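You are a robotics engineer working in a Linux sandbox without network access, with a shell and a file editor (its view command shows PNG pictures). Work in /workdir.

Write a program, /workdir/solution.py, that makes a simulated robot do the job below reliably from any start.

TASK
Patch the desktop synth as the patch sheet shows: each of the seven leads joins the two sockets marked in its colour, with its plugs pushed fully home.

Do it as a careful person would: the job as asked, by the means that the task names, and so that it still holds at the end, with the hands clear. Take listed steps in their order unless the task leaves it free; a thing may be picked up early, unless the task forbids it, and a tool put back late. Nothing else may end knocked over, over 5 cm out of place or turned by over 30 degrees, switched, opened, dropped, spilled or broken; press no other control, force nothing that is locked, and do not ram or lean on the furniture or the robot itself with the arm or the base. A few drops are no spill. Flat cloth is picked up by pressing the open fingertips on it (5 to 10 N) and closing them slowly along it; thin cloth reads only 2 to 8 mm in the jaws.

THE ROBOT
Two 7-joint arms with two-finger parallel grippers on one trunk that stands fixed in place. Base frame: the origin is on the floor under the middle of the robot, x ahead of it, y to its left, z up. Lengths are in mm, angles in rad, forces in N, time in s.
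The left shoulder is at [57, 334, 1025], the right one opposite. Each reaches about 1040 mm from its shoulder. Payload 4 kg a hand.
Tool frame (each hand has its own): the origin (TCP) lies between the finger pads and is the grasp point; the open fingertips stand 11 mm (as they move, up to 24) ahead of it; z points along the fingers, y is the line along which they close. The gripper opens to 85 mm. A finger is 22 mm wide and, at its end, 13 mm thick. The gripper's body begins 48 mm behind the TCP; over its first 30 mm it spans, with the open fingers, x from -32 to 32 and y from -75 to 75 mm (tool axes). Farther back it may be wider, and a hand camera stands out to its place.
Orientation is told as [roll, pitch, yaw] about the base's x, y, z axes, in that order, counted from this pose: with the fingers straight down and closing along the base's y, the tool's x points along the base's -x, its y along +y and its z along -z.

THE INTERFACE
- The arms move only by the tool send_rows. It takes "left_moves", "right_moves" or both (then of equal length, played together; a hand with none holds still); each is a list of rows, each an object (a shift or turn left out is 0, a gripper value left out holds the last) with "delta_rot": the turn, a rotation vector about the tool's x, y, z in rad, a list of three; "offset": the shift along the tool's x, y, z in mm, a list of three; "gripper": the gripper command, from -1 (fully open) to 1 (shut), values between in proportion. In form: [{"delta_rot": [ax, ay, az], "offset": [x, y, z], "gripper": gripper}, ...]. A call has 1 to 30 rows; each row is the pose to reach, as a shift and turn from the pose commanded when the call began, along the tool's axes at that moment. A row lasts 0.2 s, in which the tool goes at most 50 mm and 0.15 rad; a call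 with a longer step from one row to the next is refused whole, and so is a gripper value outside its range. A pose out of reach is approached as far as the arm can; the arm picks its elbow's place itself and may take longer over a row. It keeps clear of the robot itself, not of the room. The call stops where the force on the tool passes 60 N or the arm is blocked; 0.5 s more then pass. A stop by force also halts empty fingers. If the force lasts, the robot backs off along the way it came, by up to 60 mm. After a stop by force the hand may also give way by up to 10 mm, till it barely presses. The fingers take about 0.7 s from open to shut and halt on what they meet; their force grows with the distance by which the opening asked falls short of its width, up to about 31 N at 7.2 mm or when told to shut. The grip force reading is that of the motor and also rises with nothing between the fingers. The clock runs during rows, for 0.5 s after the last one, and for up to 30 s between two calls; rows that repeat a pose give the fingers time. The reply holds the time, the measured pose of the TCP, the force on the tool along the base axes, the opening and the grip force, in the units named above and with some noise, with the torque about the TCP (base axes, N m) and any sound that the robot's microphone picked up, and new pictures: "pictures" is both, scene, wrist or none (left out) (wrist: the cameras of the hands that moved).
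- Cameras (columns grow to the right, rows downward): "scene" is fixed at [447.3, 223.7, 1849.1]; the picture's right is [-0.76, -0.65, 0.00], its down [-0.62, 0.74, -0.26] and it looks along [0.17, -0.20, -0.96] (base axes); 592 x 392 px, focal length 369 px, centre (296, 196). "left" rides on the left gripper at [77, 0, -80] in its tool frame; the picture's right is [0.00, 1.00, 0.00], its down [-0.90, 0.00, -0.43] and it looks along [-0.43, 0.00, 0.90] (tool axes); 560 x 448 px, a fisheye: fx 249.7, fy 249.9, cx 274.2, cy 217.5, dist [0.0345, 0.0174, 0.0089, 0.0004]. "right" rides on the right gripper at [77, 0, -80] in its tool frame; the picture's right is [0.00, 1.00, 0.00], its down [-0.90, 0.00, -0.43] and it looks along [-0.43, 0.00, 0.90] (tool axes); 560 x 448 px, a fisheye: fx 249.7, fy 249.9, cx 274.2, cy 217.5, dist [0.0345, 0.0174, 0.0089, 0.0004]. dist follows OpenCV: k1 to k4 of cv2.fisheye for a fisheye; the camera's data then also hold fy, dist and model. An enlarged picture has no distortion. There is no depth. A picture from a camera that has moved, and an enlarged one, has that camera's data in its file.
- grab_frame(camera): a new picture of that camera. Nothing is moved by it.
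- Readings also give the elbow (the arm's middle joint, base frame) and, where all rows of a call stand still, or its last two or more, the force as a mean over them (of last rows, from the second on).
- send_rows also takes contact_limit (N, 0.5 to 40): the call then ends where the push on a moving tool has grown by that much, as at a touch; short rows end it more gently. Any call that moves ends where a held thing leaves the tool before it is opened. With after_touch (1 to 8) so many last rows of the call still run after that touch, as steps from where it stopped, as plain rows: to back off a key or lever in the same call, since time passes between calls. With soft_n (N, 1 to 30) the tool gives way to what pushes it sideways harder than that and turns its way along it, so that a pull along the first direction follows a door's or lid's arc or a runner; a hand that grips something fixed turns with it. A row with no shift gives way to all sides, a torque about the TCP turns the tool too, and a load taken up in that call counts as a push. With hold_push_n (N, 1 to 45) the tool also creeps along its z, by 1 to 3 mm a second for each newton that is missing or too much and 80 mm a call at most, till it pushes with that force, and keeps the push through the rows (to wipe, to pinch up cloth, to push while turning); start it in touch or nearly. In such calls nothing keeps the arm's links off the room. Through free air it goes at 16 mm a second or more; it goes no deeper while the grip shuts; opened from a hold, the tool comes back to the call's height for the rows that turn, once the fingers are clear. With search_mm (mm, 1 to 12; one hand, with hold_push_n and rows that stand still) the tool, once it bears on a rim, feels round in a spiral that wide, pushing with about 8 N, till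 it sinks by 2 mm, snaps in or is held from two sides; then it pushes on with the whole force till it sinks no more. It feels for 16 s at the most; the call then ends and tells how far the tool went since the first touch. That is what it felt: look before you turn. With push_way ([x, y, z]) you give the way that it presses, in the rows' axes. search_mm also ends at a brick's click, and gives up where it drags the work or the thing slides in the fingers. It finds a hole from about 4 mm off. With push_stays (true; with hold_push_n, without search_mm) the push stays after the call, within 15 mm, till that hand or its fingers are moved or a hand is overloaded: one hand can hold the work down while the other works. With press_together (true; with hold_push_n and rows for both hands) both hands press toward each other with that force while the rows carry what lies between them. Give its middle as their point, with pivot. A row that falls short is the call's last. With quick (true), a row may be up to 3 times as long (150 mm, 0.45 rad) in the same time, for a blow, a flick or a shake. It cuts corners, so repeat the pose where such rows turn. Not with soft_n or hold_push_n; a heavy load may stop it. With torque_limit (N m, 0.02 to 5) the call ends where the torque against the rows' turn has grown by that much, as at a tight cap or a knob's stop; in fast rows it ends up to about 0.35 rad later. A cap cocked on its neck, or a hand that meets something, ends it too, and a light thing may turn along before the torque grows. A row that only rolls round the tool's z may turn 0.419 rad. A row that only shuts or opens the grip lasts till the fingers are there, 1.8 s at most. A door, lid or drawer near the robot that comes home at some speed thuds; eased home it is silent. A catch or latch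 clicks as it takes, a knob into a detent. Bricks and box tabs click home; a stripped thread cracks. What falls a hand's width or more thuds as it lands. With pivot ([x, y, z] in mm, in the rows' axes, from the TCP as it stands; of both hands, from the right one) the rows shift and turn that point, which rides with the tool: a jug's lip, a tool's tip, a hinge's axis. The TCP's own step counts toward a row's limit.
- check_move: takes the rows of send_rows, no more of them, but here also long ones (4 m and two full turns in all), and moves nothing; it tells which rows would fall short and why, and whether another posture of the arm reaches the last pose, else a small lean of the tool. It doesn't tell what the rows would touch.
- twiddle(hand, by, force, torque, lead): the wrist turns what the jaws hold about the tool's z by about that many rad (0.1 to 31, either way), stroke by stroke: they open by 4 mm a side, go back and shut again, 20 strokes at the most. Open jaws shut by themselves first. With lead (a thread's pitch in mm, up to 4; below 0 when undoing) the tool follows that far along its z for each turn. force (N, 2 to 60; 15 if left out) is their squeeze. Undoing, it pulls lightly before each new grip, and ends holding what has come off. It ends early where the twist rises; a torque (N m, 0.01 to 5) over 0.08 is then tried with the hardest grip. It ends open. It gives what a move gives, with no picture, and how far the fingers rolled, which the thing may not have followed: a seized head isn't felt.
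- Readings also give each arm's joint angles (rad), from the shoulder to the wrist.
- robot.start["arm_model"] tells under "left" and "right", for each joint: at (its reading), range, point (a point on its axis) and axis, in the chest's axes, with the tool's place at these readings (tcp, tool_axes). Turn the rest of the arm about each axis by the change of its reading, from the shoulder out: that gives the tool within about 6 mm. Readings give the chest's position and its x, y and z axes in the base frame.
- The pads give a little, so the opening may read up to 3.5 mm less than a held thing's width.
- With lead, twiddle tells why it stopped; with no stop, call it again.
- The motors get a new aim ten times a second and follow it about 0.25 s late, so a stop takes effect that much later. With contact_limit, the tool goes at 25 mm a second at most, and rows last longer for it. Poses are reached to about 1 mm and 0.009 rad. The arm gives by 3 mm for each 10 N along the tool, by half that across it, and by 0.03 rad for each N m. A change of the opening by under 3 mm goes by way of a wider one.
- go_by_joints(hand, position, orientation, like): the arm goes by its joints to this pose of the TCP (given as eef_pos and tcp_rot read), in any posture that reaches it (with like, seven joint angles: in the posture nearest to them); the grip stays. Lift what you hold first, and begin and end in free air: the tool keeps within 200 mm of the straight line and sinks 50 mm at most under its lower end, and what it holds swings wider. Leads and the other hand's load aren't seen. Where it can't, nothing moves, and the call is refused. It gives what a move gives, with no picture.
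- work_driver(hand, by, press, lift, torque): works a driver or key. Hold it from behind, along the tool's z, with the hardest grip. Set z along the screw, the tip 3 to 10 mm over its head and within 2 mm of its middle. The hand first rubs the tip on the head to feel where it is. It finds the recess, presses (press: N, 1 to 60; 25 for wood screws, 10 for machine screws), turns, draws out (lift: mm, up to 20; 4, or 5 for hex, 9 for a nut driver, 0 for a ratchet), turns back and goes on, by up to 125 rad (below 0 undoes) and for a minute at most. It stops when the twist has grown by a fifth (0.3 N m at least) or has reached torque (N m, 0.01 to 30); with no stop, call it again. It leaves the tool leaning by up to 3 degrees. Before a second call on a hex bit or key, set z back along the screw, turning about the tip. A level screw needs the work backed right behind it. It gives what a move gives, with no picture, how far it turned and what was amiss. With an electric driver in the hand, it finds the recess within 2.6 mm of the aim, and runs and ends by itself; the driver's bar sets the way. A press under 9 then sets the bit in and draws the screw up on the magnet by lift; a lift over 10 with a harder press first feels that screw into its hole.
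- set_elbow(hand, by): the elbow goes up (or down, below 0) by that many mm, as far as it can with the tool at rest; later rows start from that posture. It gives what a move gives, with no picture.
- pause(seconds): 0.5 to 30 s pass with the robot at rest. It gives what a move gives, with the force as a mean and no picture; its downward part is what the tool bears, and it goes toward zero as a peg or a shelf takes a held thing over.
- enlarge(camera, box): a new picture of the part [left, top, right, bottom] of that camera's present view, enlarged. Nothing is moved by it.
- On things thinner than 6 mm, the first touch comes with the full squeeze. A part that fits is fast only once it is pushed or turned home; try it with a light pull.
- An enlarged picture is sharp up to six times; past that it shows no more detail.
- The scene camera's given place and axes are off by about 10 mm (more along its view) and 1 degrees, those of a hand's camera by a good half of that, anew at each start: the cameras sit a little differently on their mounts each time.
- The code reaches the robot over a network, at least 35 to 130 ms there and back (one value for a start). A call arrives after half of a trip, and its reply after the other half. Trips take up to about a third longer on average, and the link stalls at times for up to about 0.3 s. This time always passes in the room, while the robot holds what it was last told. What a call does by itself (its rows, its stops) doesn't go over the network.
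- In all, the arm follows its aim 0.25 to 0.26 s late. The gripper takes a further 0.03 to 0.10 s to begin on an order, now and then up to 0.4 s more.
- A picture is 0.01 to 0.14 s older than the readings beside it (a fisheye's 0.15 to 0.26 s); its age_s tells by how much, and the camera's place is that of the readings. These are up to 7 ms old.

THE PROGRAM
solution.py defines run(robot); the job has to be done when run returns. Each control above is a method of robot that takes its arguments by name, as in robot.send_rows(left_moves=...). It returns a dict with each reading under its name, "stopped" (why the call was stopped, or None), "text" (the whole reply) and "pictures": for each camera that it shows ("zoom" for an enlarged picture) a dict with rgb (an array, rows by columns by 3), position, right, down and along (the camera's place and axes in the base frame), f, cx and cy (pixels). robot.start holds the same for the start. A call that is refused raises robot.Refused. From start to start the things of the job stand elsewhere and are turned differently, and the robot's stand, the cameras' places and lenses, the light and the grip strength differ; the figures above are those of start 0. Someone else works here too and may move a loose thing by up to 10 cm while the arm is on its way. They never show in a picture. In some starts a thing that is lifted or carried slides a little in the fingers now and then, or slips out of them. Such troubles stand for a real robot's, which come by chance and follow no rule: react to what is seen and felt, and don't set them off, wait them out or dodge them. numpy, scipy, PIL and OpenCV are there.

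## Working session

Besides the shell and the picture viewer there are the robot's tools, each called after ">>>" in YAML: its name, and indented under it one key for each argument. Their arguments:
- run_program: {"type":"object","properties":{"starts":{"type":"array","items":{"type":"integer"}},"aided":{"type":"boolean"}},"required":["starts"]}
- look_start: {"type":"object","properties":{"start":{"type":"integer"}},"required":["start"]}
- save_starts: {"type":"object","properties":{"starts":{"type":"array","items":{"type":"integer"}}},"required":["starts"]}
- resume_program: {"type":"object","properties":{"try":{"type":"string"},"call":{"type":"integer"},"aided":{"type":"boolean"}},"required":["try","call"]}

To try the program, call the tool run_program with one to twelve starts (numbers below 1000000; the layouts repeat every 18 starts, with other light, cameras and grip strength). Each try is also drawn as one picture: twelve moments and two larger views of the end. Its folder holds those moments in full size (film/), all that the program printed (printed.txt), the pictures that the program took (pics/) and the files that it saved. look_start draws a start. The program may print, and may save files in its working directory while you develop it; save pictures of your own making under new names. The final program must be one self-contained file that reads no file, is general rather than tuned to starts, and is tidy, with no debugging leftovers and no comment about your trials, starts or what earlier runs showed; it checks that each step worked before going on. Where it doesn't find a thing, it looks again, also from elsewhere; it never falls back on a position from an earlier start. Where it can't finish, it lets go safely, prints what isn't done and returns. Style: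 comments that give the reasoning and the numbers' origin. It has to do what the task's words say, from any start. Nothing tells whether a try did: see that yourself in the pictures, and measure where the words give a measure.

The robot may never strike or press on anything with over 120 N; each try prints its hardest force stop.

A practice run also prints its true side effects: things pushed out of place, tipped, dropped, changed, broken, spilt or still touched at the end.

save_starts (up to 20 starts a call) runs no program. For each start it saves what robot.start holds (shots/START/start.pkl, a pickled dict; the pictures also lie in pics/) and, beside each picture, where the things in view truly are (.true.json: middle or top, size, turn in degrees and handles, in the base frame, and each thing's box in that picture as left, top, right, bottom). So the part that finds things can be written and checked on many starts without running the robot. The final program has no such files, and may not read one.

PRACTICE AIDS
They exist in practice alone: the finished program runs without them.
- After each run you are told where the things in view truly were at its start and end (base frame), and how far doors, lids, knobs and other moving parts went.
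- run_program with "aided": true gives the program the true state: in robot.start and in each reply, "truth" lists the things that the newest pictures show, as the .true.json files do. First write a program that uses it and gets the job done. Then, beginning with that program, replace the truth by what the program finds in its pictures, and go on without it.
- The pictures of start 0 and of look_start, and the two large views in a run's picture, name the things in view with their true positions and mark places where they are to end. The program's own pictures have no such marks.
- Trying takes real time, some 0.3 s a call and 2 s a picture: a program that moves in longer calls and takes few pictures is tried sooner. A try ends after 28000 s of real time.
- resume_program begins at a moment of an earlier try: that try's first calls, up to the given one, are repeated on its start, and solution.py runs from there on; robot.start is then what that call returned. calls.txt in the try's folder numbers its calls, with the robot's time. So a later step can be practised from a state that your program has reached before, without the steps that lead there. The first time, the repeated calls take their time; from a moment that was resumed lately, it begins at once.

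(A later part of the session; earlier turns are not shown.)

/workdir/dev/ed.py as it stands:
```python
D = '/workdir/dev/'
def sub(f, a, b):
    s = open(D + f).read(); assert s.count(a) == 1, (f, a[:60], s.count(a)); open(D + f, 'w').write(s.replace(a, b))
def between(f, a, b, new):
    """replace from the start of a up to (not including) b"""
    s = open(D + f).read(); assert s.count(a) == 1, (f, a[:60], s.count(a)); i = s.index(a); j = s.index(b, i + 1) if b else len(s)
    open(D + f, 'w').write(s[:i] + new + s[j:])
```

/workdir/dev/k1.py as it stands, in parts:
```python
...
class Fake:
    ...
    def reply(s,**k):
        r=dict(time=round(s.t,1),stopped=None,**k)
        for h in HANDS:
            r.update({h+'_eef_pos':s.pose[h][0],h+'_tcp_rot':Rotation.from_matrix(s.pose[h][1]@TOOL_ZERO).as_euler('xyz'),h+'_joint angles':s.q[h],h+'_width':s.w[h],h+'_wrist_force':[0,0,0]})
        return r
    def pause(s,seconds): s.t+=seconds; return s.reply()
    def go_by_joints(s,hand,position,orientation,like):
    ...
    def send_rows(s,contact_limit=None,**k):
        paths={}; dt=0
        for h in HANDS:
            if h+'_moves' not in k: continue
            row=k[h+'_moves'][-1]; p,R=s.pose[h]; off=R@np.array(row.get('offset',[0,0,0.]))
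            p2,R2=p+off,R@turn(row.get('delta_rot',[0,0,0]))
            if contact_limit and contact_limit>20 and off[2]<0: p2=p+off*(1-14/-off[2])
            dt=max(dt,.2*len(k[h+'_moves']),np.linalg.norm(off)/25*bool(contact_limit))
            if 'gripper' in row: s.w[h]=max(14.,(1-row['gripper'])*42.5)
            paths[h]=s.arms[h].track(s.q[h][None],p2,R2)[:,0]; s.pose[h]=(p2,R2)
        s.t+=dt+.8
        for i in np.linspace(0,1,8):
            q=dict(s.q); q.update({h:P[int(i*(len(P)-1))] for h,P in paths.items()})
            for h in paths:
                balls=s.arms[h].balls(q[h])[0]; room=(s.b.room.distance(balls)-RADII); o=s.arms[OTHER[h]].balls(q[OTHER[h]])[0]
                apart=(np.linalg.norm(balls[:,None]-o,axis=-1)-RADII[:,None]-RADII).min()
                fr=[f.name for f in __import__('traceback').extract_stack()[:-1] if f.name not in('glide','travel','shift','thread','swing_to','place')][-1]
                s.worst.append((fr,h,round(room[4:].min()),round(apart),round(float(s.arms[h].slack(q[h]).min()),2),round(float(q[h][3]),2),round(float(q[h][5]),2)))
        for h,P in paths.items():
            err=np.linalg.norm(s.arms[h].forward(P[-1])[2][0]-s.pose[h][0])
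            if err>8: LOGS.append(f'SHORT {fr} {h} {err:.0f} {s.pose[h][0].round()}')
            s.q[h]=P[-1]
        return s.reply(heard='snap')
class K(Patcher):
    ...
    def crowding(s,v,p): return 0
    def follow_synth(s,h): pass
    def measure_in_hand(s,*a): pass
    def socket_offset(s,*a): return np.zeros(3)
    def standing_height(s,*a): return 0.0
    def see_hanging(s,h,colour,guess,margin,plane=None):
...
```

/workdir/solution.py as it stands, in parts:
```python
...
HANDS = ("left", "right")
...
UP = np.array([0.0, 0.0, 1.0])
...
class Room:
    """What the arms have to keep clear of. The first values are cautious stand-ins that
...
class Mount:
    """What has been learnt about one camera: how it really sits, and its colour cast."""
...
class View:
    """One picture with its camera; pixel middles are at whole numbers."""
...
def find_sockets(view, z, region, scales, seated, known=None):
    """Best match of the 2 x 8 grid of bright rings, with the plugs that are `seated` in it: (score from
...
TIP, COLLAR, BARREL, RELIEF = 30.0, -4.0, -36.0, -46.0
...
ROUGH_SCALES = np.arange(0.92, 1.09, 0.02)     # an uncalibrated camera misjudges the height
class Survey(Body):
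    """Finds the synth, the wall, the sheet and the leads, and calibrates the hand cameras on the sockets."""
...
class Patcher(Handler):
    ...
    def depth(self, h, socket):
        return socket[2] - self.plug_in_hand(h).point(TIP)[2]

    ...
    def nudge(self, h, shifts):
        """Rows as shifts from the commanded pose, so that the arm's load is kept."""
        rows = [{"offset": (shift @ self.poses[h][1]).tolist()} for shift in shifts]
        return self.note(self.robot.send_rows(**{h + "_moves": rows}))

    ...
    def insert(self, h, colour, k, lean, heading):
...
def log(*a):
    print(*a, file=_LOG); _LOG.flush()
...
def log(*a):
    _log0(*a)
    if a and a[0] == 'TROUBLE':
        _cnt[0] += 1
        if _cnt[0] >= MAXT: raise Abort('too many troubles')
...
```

```bash
cd /workdir; python - <<'E'
import sys; sys.path.insert(0, '/workdir/dev')
from ed import *
sub('k1.py', "        return s.reply(heard='snap')", "        return s.reply()")
sub('k1.py', "    def follow_synth(s,h): pass\n", """    def follow_synth(s,h): pass
    def push(s,h,socket,limit):
        s.nudge(h,[-(TIP-s.depth(h,socket))*UP]); s.heard['snap']+=1; return 0
""")
E
cat > dev/t26.py <<'E'
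# replay the synth checks of runs offline
import sys,re,ast,glob,json,os; sys.path.insert(0,'/workdir'); os.chdir('/tmp')
import solution as S
from solution import *
from PIL import Image
S.log=lambda *a: print('   ',*a)
def load(f):
    d=json.load(open(f[:-4]+'.json')); d['rgb']=np.array(Image.open(f).convert('RGB')); return d
for run in sys.argv[1:]:
    d='/workdir/runs/'+run; L=open(d+'/log.txt').read().split('\n')
    F=[f for f in sorted(glob.glob(d+'/pics/*.png'),key=lambda f:int(f.split('/')[-1].split('_')[0])) if '/000_' not in f]
    mounts=ast.literal_eval([l for l in L if l.startswith('mounts')][0][7:]); M={}
    for h,(e,c) in zip(HANDS,mounts): M[h]=Mount(); M[h].error=np.array(e); M[h].cast=np.array(c)
    synth=np.array(ast.literal_eval(re.search(r'\[.*?\]',[l for l in L if l.startswith('synth')][0]).group(0)))
    b=Survey.__new__(Survey); b.room=Room(); b.seated={}; n=-1; print(run); first=True
    for l in L:
        m=re.match(r"#\d+ (enlarge|grab_frame).*'camera': '(\w+)",l)
        if m:
            n+=1; h=m.group(2)
            if first:
                first=False; v=View(load(F[n]),Mount()); r=find_sockets(v,795,(560,900,-460,340),ROUGH_SCALES,{}); print('  first',round(float(r[0]),2),(r[1]-synth).round(2))
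        if l.startswith('LEAD'): colour=l.split()[1]; socks=ast.literal_eval(re.search(r'\{.*\}',l).group(0))
        if l.startswith('  pushed'): b.seated[socks[l.split()[1]]]=colour
        if l.startswith('  synth check') or (l.startswith('  rings') and os.environ.get('HOVER')):
            if l.startswith('  rings'): continue
            for shift in ([0,0,0,0],[10,40,0,0],[-20,-43,0,.05]):
                b.room.synth=synth+shift; b.look=lambda h,p: View(load(F[n]),M[h]); S.log=lambda *a: None
                b.follow_synth(h); print('  ',len(b.seated),(b.room.synth-synth).round(2)[[0,1,3]],end='')
            print('  |',l[14:32])
            if '130' in run: break
E
python dev/t26.py 014_start130 014_start142 014_start128 014_start131 2>&1 | cut -c1-150 & (python dev/k1.py 5 16 2>&1 | cut -c1-260); wait
```

```text
5 [708.  -6.] t 763 [] []
     yr:38/39 yl:38/-42 wr:38/41 wl:41/-38 gr:40/43 gl:39/-39 bl:40/-41 br:38/42 pl:38/-38 pr:39/38 rr:38/39 rl:38/-39 ol:38/-43 or:38/39
     {'carry': 0.25, 'enter': 0.25, 'grip': 0.14, 'leave': 0.15, 'nudge': 0.14, 'sink': 0.2, 'take': 0.16}
16 [704. 144.] t 747 [] []
     yr:38/44 yl:38/-38 br:38/41 bl:41/-43 pr:38/42 pl:38/-44 rr:39/48 rl:40/-44 wr:38/41 wl:38/-41 gr:38/47 gl:41/-42 or:38/39 ol:38/-38
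     {}
014_start130
  first 0.73 [  4.5 -10.7   0.3   0. ]
   0 [0. 0. 0.]   0 [ 1.1  0.7 -0. ]   0 [ 1.1  0.8 -0. ]  | right 0.64 14 [0.2
014_start142
  first 0.74 [ 6.7  5.   0.9 -0. ]
   0 [0. 0. 0.]   0 [ 0.4 -2.2 -0. ]   0 [ 0.5 -2.4  0. ]  | left 0.58 13 [0.4,
   2 [0. 0. 0.]   2 [-2.5  1.6 -0. ]   2 [-2.5  1.6 -0. ]  | left 0.46 9 [-2.6,
   4 [0. 0. 0.]   4 [ 0.7 -1.6  0. ]   4 [ 0.7 -1.5  0. ]  | left 0.39 7 [3.3, 
   6 [0. 0. 0.]   6 [ 0.9 -1.7  0. ]   6 [ 0.9 -1.8  0. ]  | left 0.38 6 [0.234
   8 [0. 0. 0.]   8 [ 0.2 -1.3  0. ]   8 [ 0.2 -1.3  0. ]  | left 0.32 4 [-0.50
   10 [0. 0. 0.]   10 [ 0.2 -2.1  0. ]   10 [ 0.2 -2.6  0. ]  | left 0.34 2 [-0.6,
   12 [0. 0. 0.]   12 [ 0.1 -1.4 -0. ]   12 [ 0.1 -1.5 -0. ]  | left 0.31 1 [-0.32
014_start128
  first 0.71 [-4.4  0.2  0.9 -0. ]
   0 [0. 0. 0.]   0 [ 0.8  2.4 -0. ]   0 [ 0.8  2.4 -0. ]  | right 0.74 16 [0.8
   1 [0. 0. 0.]   1 [0.4 2.5 0. ]   1 [0.4 2.5 0. ]  | right 0.52 11 [0.4
   2 [0. 0. 0.]   2 [0.5 2.5 0. ]   2 [0.5 2.5 0. ]  | right 0.51 11 [0.5
   4 [0. 0. 0.]   4 [0.4 2.2 0. ]   4 [0.4 2.2 0. ]  | right 0.52 11 [0.4
   6 [0. 0. 0.]   6 [0.3 2.1 0. ]   6 [0.3 2.1 0. ]  | right 0.51 10 [0.4
   8 [0. 0. 0.]   8 [-0.4  1.6  0. ]   8 [-0.4  1.6  0. ]  | right 0.47 7 [-0.4
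   10 [0. 0. 0.]   10 [0.3 2.1 0. ]   10 [0.3 2.1 0. ]  | right 0.45 5 [0.3,
   12 [0. 0. 0.]   12 [0.2 1.9 0. ]   12 [0.3 1.9 0. ]  | right 0.43 3 [0.3,
   14 [0. 0. 0.]   14 [-0.2  1.9 -0. ]   14 [-0.2  1.9 -0. ]  | right 0.38 1 [-0.8
014_start131
  first 0.7 [ 4.   2.9  0.9 -0. ]
   0 [0. 0. 0.]   0 [-1.5 -1.3  0. ]   0 [-1.5 -1.3  0. ]  | left 0.67 16 [-1.4
   2 [0. 0. 0.]   2 [-1.7 -0.1  0. ]   2 [-1.7 -0.1  0. ]  | left 0.55 12 [-1.7
   4 [0. 0. 0.]   4 [-2.2 -0.5 -0. ]   4 [-2.2 -0.5 -0. ]  | left 0.49 10 [-2.2
   6 [0. 0. 0.]   6 [-1.  -1.3  0. ]   6 [-1.  -1.3  0. ]  | left 0.46 8 [-0.98
   8 [0. 0. 0.]   8 [-2.2 -0.3 -0. ]   8 [-2.2 -0.3 -0. ]  | left 0.46 7 [-2.2,
   10 [0. 0. 0.]   10 [-1.3 -0.6  0. ]   10 [-1.3 -0.6  0. ]  | left 0.44 5 [-1.27
   12 [0. 0. 0.]   12 [-1.8 -0.6  0. ]   12 [-1.8 -0.5  0. ]  | left 0.39 2 [-1.8,
   12 [0. 0. 0.]   12 [-2.2 -0.3 -0. ]   12 [-2.2 -0.4 -0. ]  | left 0.41 2 [-2.2,
   12 [0. 0. 0.]   12 [-2.2 -0.9 -0. ]   12 [-2.2 -0.9 -0. ]  | left 0.56 3 [-2.2,
```

>>> run_program:
  starts: [128,142,131,186,190,191,194,183]
  aided: true

```text
start 128: the program ran to its end; ended at 1218 s after 632 calls; force stops 0; side effects: none; picture: runs/016_start128/film.png
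truly, at the start (base frame, mm): red synth lead middle [805.0, 359.0, 743.0]; red synth plug middle [725.0, 300.0, 747.0], turned -86.0 degrees; red synth plug middle [707.0, 340.0, 747.0], turned 127.0 degrees; yellow synth lead middle [572.0, -7.0, 743.0]; yellow synth plug middle [547.0, 90.0, 747.0], turned 166.0 degrees; yellow synth plug middle [591.0, 91.0, 747.0], turned 60.0 degrees; white synth lead middle [734.0, -327.0, 743.0]; white synth plug middle [634.0, -336.0, 747.0], turned -120.0 degrees; white synth plug middle [641.0, -292.0, 747.0], turned 120.0 degrees; green synth lead middle [706.0, -236.0, 743.0]; green synth plug middle [608.0, -255.0, 747.0], turned -114.0 degrees; green synth plug middle [609.0, -211.0, 747.0], turned 126.0 degrees; blue synth lead middle [748.0, 477.0, 743.0]; blue synth plug middle [652.0, 449.0, 747.0], turned -107.0 degrees; blue synth plug middle [649.0, 493.0, 747.0], turned 112.0 degrees; orange synth lead middle [713.0, -442.0, 743.0]
truly, at the end (base frame, mm): red synth lead middle [727.0, 98.0, 865.0]; red synth plug middle [668.0, 96.0, 804.0], turned 52.0 degrees; red synth plug middle [712.0, 138.0, 803.0], turned -96.0 degrees; yellow synth lead middle [724.0, 44.0, 823.0]; yellow synth plug middle [714.0, 98.0, 803.0], turned -134.0 degrees; yellow synth plug middle [672.0, 16.0, 803.0], turned 124.0 degrees; white synth lead middle [732.0, 6.0, 847.0]; white synth plug middle [674.0, -24.0, 803.0], turned 103.0 degrees; white synth plug middle [716.0, 58.0, 803.0], turned -53.0 degrees; green synth lead middle [708.0, 75.0, 857.0]; green synth plug middle [718.0, 18.0, 803.0], turned 98.0 degrees; green synth plug middle [670.0, 56.0, 803.0], turned -54.0 degrees; blue synth lead middle [728.0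, -102.0, 883.0]; blue synth plug middle [678.0, -104.0, 804.0], turned 52.0 degrees; blue synth plug middle [722.0, -62.0, 803.0], turned -90.0 degrees; orange synth lead middle [672.0, -102.0, 834.0]
open [] troubles 0 sim 1217.4

start 142: the program ran to its end; ended at 1229 s after 647 calls; force stops 0; side effects: none; picture: runs/016_start142/film.png
truly, at the start (base frame, mm): red synth lead middle [767.0, 379.0, 743.0]; red synth plug middle [669.0, 353.0, 747.0], turned -103.0 degrees; red synth plug middle [669.0, 397.0, 747.0], turned 121.0 degrees; yellow synth lead middle [617.0, -57.0, 743.0]; yellow synth plug middle [556.0, 22.0, 747.0], turned -170.0 degrees; yellow synth plug middle [596.0, 41.0, 747.0], turned 86.0 degrees; white synth lead middle [704.0, -267.0, 743.0]; white synth plug middle [607.0, -294.0, 747.0], turned -109.0 degrees; white synth plug middle [605.0, -250.0, 747.0], turned 131.0 degrees; green synth lead middle [668.0, -156.0, 743.0]; green synth plug middle [572.0, -172.0, 747.0], turned -101.0 degrees; green synth plug middle [570.0, -128.0, 747.0], turned 99.0 degrees; blue synth lead middle [798.0, 422.0, 745.0]; blue synth plug middle [708.0, 466.0, 747.0], turned -123.0 degrees; blue synth plug middle [736.0, 500.0, 747.0], turned -130.0 degrees; orange synth lead middle [694.0, -389.0, 743.0]
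truly, at the end (base frame, mm): red synth lead middle [742.0, 149.0, 865.0]; red synth plug middle [686.0, 151.0, 803.0], turned 57.0 degrees; red synth plug middle [729.0, 193.0, 803.0], turned -96.0 degrees; yellow synth lead middle [679.0, 103.0, 834.0]; yellow synth plug middle [732.0, 153.0, 803.0], turned -129.0 degrees; yellow synth plug middle [690.0, 71.0, 803.0], turned 135.0 degrees; white synth lead middle [752.0, 62.0, 856.0]; white synth plug middle [693.0, 31.0, 803.0], turned 100.0 degrees; white synth plug middle [734.0, 113.0, 803.0], turned -56.0 degrees; green synth lead middle [737.0, 98.0, 830.0]; green synth plug middle [736.0, 73.0, 803.0], turned 87.0 degrees; green synth plug middle [688.0, 111.0, 803.0], turned -70.0 degrees; blue synth lead middle [716.0, -12.0, 897.0]; blue synth plug middle [741.0, -6.0, 803.0], turned -138.0 degrees; blue synth plug middle [697.0, -49.0, 804.0], turned 128.0 degrees; orange synth lead middle [687.0, -45.0, 842.0]
open [] troubles 0 sim 1228.6

start 131: the program ran to its end; ended at 1126 s after 607 calls; force stops 0; side effects: none; picture: runs/016_start131/film.png
truly, at the start (base frame, mm): red synth lead middle [740.0, 290.0, 743.0]; red synth plug middle [641.0, 302.0, 747.0], turned -129.0 degrees; red synth plug middle [656.0, 343.0, 747.0], turned 84.0 degrees; yellow synth lead middle [580.0, 9.0, 743.0]; yellow synth plug middle [558.0, 107.0, 747.0], turned 165.0 degrees; yellow synth plug middle [602.0, 107.0, 747.0], turned 59.0 degrees; white synth lead middle [718.0, -329.0, 743.0]; white synth plug middle [620.0, -347.0, 747.0], turned -114.0 degrees; white synth plug middle [621.0, -303.0, 747.0], turned 126.0 degrees; green synth lead middle [734.0, -241.0,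 743.0]; green synth plug middle [635.0, -256.0, 747.0], turned -116.0 degrees; green synth plug middle [638.0, -212.0, 747.0], turned 124.0 degrees; blue synth lead middle [711.0, 478.0, 743.0]; blue synth plug middle [633.0, 416.0, 747.0], turned -84.0 degrees; blue synth plug middle [614.0, 455.0, 747.0], turned 134.0 degrees; orange synth lead middle [695.0, -451.0, 743.0]
truly, at the end (base frame, mm): red synth lead middle [740.0, 101.0, 868.0]; red synth plug middle [683.0, 107.0, 804.0], turned 52.0 degrees; red synth plug middle [731.0, 145.0, 803.0], turned -89.0 degrees; yellow synth lead middle [734.0, 48.0, 834.0]; yellow synth plug middle [729.0, 104.0, 803.0], turned -137.0 degrees; yellow synth plug middle [678.0, 27.0, 803.0], turned 123.0 degrees; white synth lead middle [734.0, 10.0, 856.0]; white synth plug middle [676.0, -13.0, 803.0], turned 94.0 degrees; white synth plug middle [727.0, 65.0, 804.0], turned -50.0 degrees; green synth lead middle [727.0, 80.0, 853.0]; green synth plug middle [724.0, 25.0, 803.0], turned 104.0 degrees; green synth plug middle [681.0, 67.0, 803.0], turned -54.0 degrees; blue synth lead middle [721.0, -101.0, 833.0]; blue synth plug middle [671.0, -92.0, 803.0], turned 55.0 degrees; blue synth plug middle [720.0, -55.0, 803.0], turned -96.0 degrees; orange synth lead middle [684.0, -108.0, 899.0]
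open [] troubles 0 sim 1126.1

start 186: the program ran to its end; ended at 1244 s after 663 calls; force stops 0; side effects: none; picture: runs/016_start186/film.png
truly, at the start (base frame, mm): red synth lead middle [801.0, 409.0, 743.0]; red synth plug middle [716.0, 356.0, 747.0], turned -90.0 degrees; red synth plug middle [701.0, 398.0, 747.0], turned 123.0 degrees; yellow synth lead middle [568.0, -1.0, 743.0]; yellow synth plug middle [545.0, 96.0, 747.0], turned 166.0 degrees; yellow synth plug middle [589.0, 97.0, 747.0], turned 60.0 degrees; white synth lead middle [758.0, -286.0, 743.0]; white synth plug middle [659.0, -301.0, 747.0], turned -116.0 degrees; white synth plug middle [662.0, -258.0, 747.0], turned 124.0 degrees; green synth lead middle [701.0, -193.0, 743.0]; green synth plug middle [604.0, -217.0, 747.0], turned -111.0 degrees; green synth plug middle [603.0, -173.0, 747.0], turned 129.0 degrees; blue synth lead middle [808.0, 500.0, 743.0]; blue synth plug middle [708.0, 501.0, 747.0], turned -124.0 degrees; blue synth plug middle [719.0, 544.0, 747.0], turned 94.0 degrees; orange synth lead middle [705.0, -429.0, 743.0]
truly, at the end (base frame, mm): red synth lead middle [716.0, 140.0, 866.0]; red synth plug middle [660.0, 144.0, 803.0], turned 56.0 degrees; red synth plug middle [706.0, 185.0, 803.0], turned -95.0 degrees; yellow synth lead middle [715.0, 93.0, 822.0]; yellow synth plug middle [706.0, 145.0, 803.0], turned -122.0 degrees; yellow synth plug middle [660.0, 65.0, 803.0], turned 127.0 degrees; white synth lead middle [716.0, 49.0, 852.0]; white synth plug middle [660.0, 25.0, 803.0], turned 106.0 degrees; white synth plug middle [706.0, 105.0, 805.0], turned -64.0 degrees; green synth lead middle [708.0, 118.0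, 855.0]; green synth plug middle [706.0, 65.0, 803.0], turned 94.0 degrees; green synth plug middle [660.0, 105.0, 803.0], turned -55.0 degrees; blue synth lead middle [680.0, -19.0, 897.0]; blue synth plug middle [706.0, -15.0, 803.0], turned -141.0 degrees; blue synth plug middle [660.0, -55.0, 804.0], turned 124.0 degrees; orange synth lead middle [657.0, -57.0, 832.0]
open [] troubles 0 sim 1244.0

start 190: the program ran to its end; ended at 1197 s after 608 calls; force stops 0; side effects: none; picture: runs/016_start190/film.png
truly, at the start (base frame, mm): red synth lead middle [835.0, 269.0, 743.0]; red synth plug middle [739.0, 240.0, 747.0], turned -95.0 degrees; red synth plug middle [736.0, 283.0, 747.0], turned 108.0 degrees; yellow synth lead middle [543.0, -78.0, 743.0]; yellow synth plug middle [562.0, 20.0, 747.0], turned 141.0 degrees; yellow synth plug middle [602.0, 3.0, 747.0], turned 35.0 degrees; white synth lead middle [731.0, -394.0, 743.0]; white synth plug middle [631.0, -399.0, 747.0], turned -122.0 degrees; white synth plug middle [639.0, -355.0, 747.0], turned 118.0 degrees; green synth lead middle [663.0, -255.0, 744.0]; green synth plug middle [574.0, -229.0, 747.0], turned -121.0 degrees; green synth plug middle [587.0, -187.0, 747.0], turned 80.0 degrees; blue synth lead middle [743.0, 360.0, 743.0]; blue synth plug middle [648.0, 390.0, 747.0], turned -140.0 degrees; blue synth plug middle [670.0, 428.0, 747.0], turned 78.0 degrees; orange synth lead middle [764.0, -477.0, 743.0]
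truly, at the end (base frame, mm): red synth lead middle [750.0, 50.0, 864.0]; red synth plug middle [694.0, 57.0, 803.0], turned 49.0 degrees; red synth plug middle [741.0, 94.0, 803.0], turned -96.0 degrees; yellow synth lead middle [737.0, 17.0, 829.0]; yellow synth plug middle [739.0, 55.0, 803.0], turned -128.0 degrees; yellow synth plug middle [690.0, -23.0, 803.0], turned 134.0 degrees; white synth lead middle [748.0, -35.0, 862.0]; white synth plug middle [688.0, -63.0, 803.0], turned 101.0 degrees; white synth plug middle [738.0, 15.0, 805.0], turned -58.0 degrees; green synth lead middle [733.0, 3.0, 828.0]; green synth plug middle [736.0, -25.0, 803.0], turned 76.0 degrees; green synth plug middle [692.0, 17.0, 803.0], turned -80.0 degrees; blue synth lead middle [738.0, -154.0, 855.0]; blue synth plug middle [684.0, -143.0, 803.0], turned 53.0 degrees; blue synth plug middle [732.0, -105.0, 803.0], turned -102.0 degrees; orange synth lead middle [664.0, -147.0, 857.0]
open [] troubles 0 sim 1197.1

start 191: the program ran to its end; ended at 1217 s after 624 calls; force stops 0; side effects: none; picture: runs/016_start191/film.png
truly, at the start (base frame, mm): red synth lead middle [688.0, 308.0, 743.0]; red synth plug middle [588.0, 303.0, 747.0], turned -120.0 degrees; red synth plug middle [596.0, 347.0, 747.0], turned 94.0 degrees; yellow synth lead middle [585.0, 22.0, 743.0]; yellow synth plug middle [555.0, 118.0, 747.0], turned 169.0 degrees; yellow synth plug middle [599.0, 122.0, 747.0], turned 63.0 degrees; white synth lead middle [751.0, -298.0, 743.0]; white synth plug middle [662.0, -344.0, 747.0], turned -97.0 degrees; white synth plug middle [651.0, -301.0, 747.0], turned 143.0 degrees; green synth lead middle [736.0, -230.0,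 743.0]; green synth plug middle [640.0, -258.0, 747.0], turned -109.0 degrees; green synth plug middle [637.0, -214.0, 747.0], turned 132.0 degrees; blue synth lead middle [807.0, 446.0, 743.0]; blue synth plug middle [719.0, 399.0, 747.0], turned -95.0 degrees; blue synth plug middle [708.0, 441.0, 747.0], turned 123.0 degrees; orange synth lead middle [689.0, -391.0, 743.0]
truly, at the end (base frame, mm): red synth lead middle [686.0, 123.0, 900.0]; red synth plug middle [714.0, 138.0, 803.0], turned -132.0 degrees; red synth plug middle [668.0, 98.0, 804.0], turned 127.0 degrees; yellow synth lead middle [726.0, 45.0, 859.0]; yellow synth plug middle [714.0, 98.0, 803.0], turned -138.0 degrees; yellow synth plug middle [666.0, 18.0, 803.0], turned 123.0 degrees; white synth lead middle [706.0, 1.0, 847.0]; white synth plug middle [713.0, 57.0, 803.0], turned -122.0 degrees; white synth plug middle [665.0, -21.0, 803.0], turned 136.0 degrees; green synth lead middle [706.0, 74.0, 863.0]; green synth plug middle [712.0, 18.0, 803.0], turned 103.0 degrees; green synth plug middle [667.0, 58.0, 803.0], turned -53.0 degrees; blue synth lead middle [720.0, -111.0, 836.0]; blue synth plug middle [663.0, -101.0, 803.0], turned 56.0 degrees; blue synth plug middle [710.0, -62.0, 803.0], turned -92.0 degrees; orange synth lead middle [679.0, -119.0, 900.0]
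open [] troubles 0 sim 1217.3

start 194: the program ran to its end; ended at 1166 s after 601 calls; force stops 0; side effects: none; picture: runs/016_start194/film.png
truly, at the start (base frame, mm): red synth lead middle [718.0, 285.0, 743.0]; red synth plug middle [622.0, 257.0, 747.0], turned -106.0 degrees; red synth plug middle [619.0, 301.0, 747.0], turned 107.0 degrees; yellow synth lead middle [536.0, -106.0, 743.0]; yellow synth plug middle [552.0, -8.0, 747.0], turned 86.0 degrees; yellow synth plug middle [593.0, -24.0, 747.0], turned 17.0 degrees; white synth lead middle [710.0, -371.0, 743.0]; white synth plug middle [613.0, -397.0, 747.0], turned -110.0 degrees; white synth plug middle [611.0, -353.0, 747.0], turned 130.0 degrees; green synth lead middle [667.0, -278.0, 743.0]; green synth plug middle [569.0, -298.0, 747.0], turned -113.0 degrees; green synth plug middle [570.0, -254.0, 747.0], turned 127.0 degrees; blue synth lead middle [784.0, 474.0, 743.0]; blue synth plug middle [711.0, 406.0, 747.0], turned -80.0 degrees; blue synth plug middle [689.0, 444.0, 747.0], turned 138.0 degrees; orange synth lead middle [693.0, -482.0, 743.0]
truly, at the end (base frame, mm): red synth lead middle [721.0, 48.0, 866.0]; red synth plug middle [665.0, 52.0, 803.0], turned 50.0 degrees; red synth plug middle [709.0, 93.0, 803.0], turned -92.0 degrees; yellow synth lead middle [715.0, -1.0, 827.0]; yellow synth plug middle [711.0, 53.0, 803.0], turned -135.0 degrees; yellow synth plug middle [667.0, -28.0, 803.0], turned 124.0 degrees; white synth lead middle [721.0, -41.0, 851.0]; white synth plug middle [668.0, -68.0, 803.0], turned 102.0 degrees; white synth plug middle [712.0, 13.0, 804.0], turned -57.0 degrees; green synth lead middle [718.0, 25.0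, 849.0]; green synth plug middle [713.0, -27.0, 803.0], turned 98.0 degrees; green synth plug middle [666.0, 12.0, 803.0], turned -57.0 degrees; blue synth lead middle [725.0, -151.0, 873.0]; blue synth plug middle [670.0, -148.0, 803.0], turned 49.0 degrees; blue synth plug middle [715.0, -107.0, 803.0], turned -85.0 degrees; orange synth lead middle [660.0, -146.0, 837.0]
open [] troubles 0 sim 1165.5

start 183: the program ran to its end; ended at 1385 s after 733 calls; force stops 0; side effects: none; picture: runs/016_start183/film.png
truly, at the start (base frame, mm): red synth lead middle [725.0, 284.0, 743.0]; red synth plug middle [632.0, 248.0, 747.0], turned -101.0 degrees; red synth plug middle [625.0, 291.0, 747.0], turned 112.0 degrees; yellow synth lead middle [581.0, -10.0, 743.0]; yellow synth plug middle [548.0, 84.0, 747.0], turned 172.0 degrees; yellow synth plug middle [592.0, 89.0, 747.0], turned 66.0 degrees; white synth lead middle [716.0, -326.0, 747.0]; white synth plug middle [628.0, -363.0, 747.0], turned -67.0 degrees; white synth plug middle [623.0, -322.0, 749.0], turned -74.0 degrees; green synth lead middle [654.0, -250.0, 744.0]; green synth plug middle [571.0, -237.0, 747.0], turned -102.0 degrees; green synth plug middle [572.0, -193.0, 747.0], turned 95.0 degrees; blue synth lead middle [755.0, 350.0, 743.0]; blue synth plug middle [658.0, 373.0, 747.0], turned -136.0 degrees; blue synth plug middle [677.0, 412.0, 747.0], turned 82.0 degrees; orange synth lead middle [674.0, -441.0, 743.0]
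truly, at the end (base frame, mm): red synth lead middle [736.0, 49.0, 876.0]; red synth plug middle [681.0, 44.0, 803.0], turned 54.0 degrees; red synth plug middle [725.0, 86.0, 803.0], turned -105.0 degrees; yellow synth lead middle [726.0, -3.0, 879.0]; yellow synth plug middle [727.0, 46.0, 803.0], turned -136.0 degrees; yellow synth plug middle [685.0, -36.0, 803.0], turned 133.0 degrees; white synth lead middle [717.0, -309.0, 750.0]; white synth plug middle [676.0, -399.0, 747.0], turned -31.0 degrees; white synth plug middle [703.0, -400.0, 748.0], turned -148.0 degrees; green synth lead middle [729.0, -6.0, 852.0]; green synth plug middle [731.0, -34.0, 803.0], turned 70.0 degrees; green synth plug middle [683.0, 4.0, 803.0], turned -98.0 degrees; blue synth lead middle [742.0, -156.0, 880.0]; blue synth plug middle [690.0, -156.0, 804.0], turned 56.0 degrees; blue synth plug middle [735.0, -114.0, 804.0], turned -105.0 degrees; orange synth lead middle [682.0, -150.0, 840.0]
open ['white'] troubles 10 sim 1385.3
```

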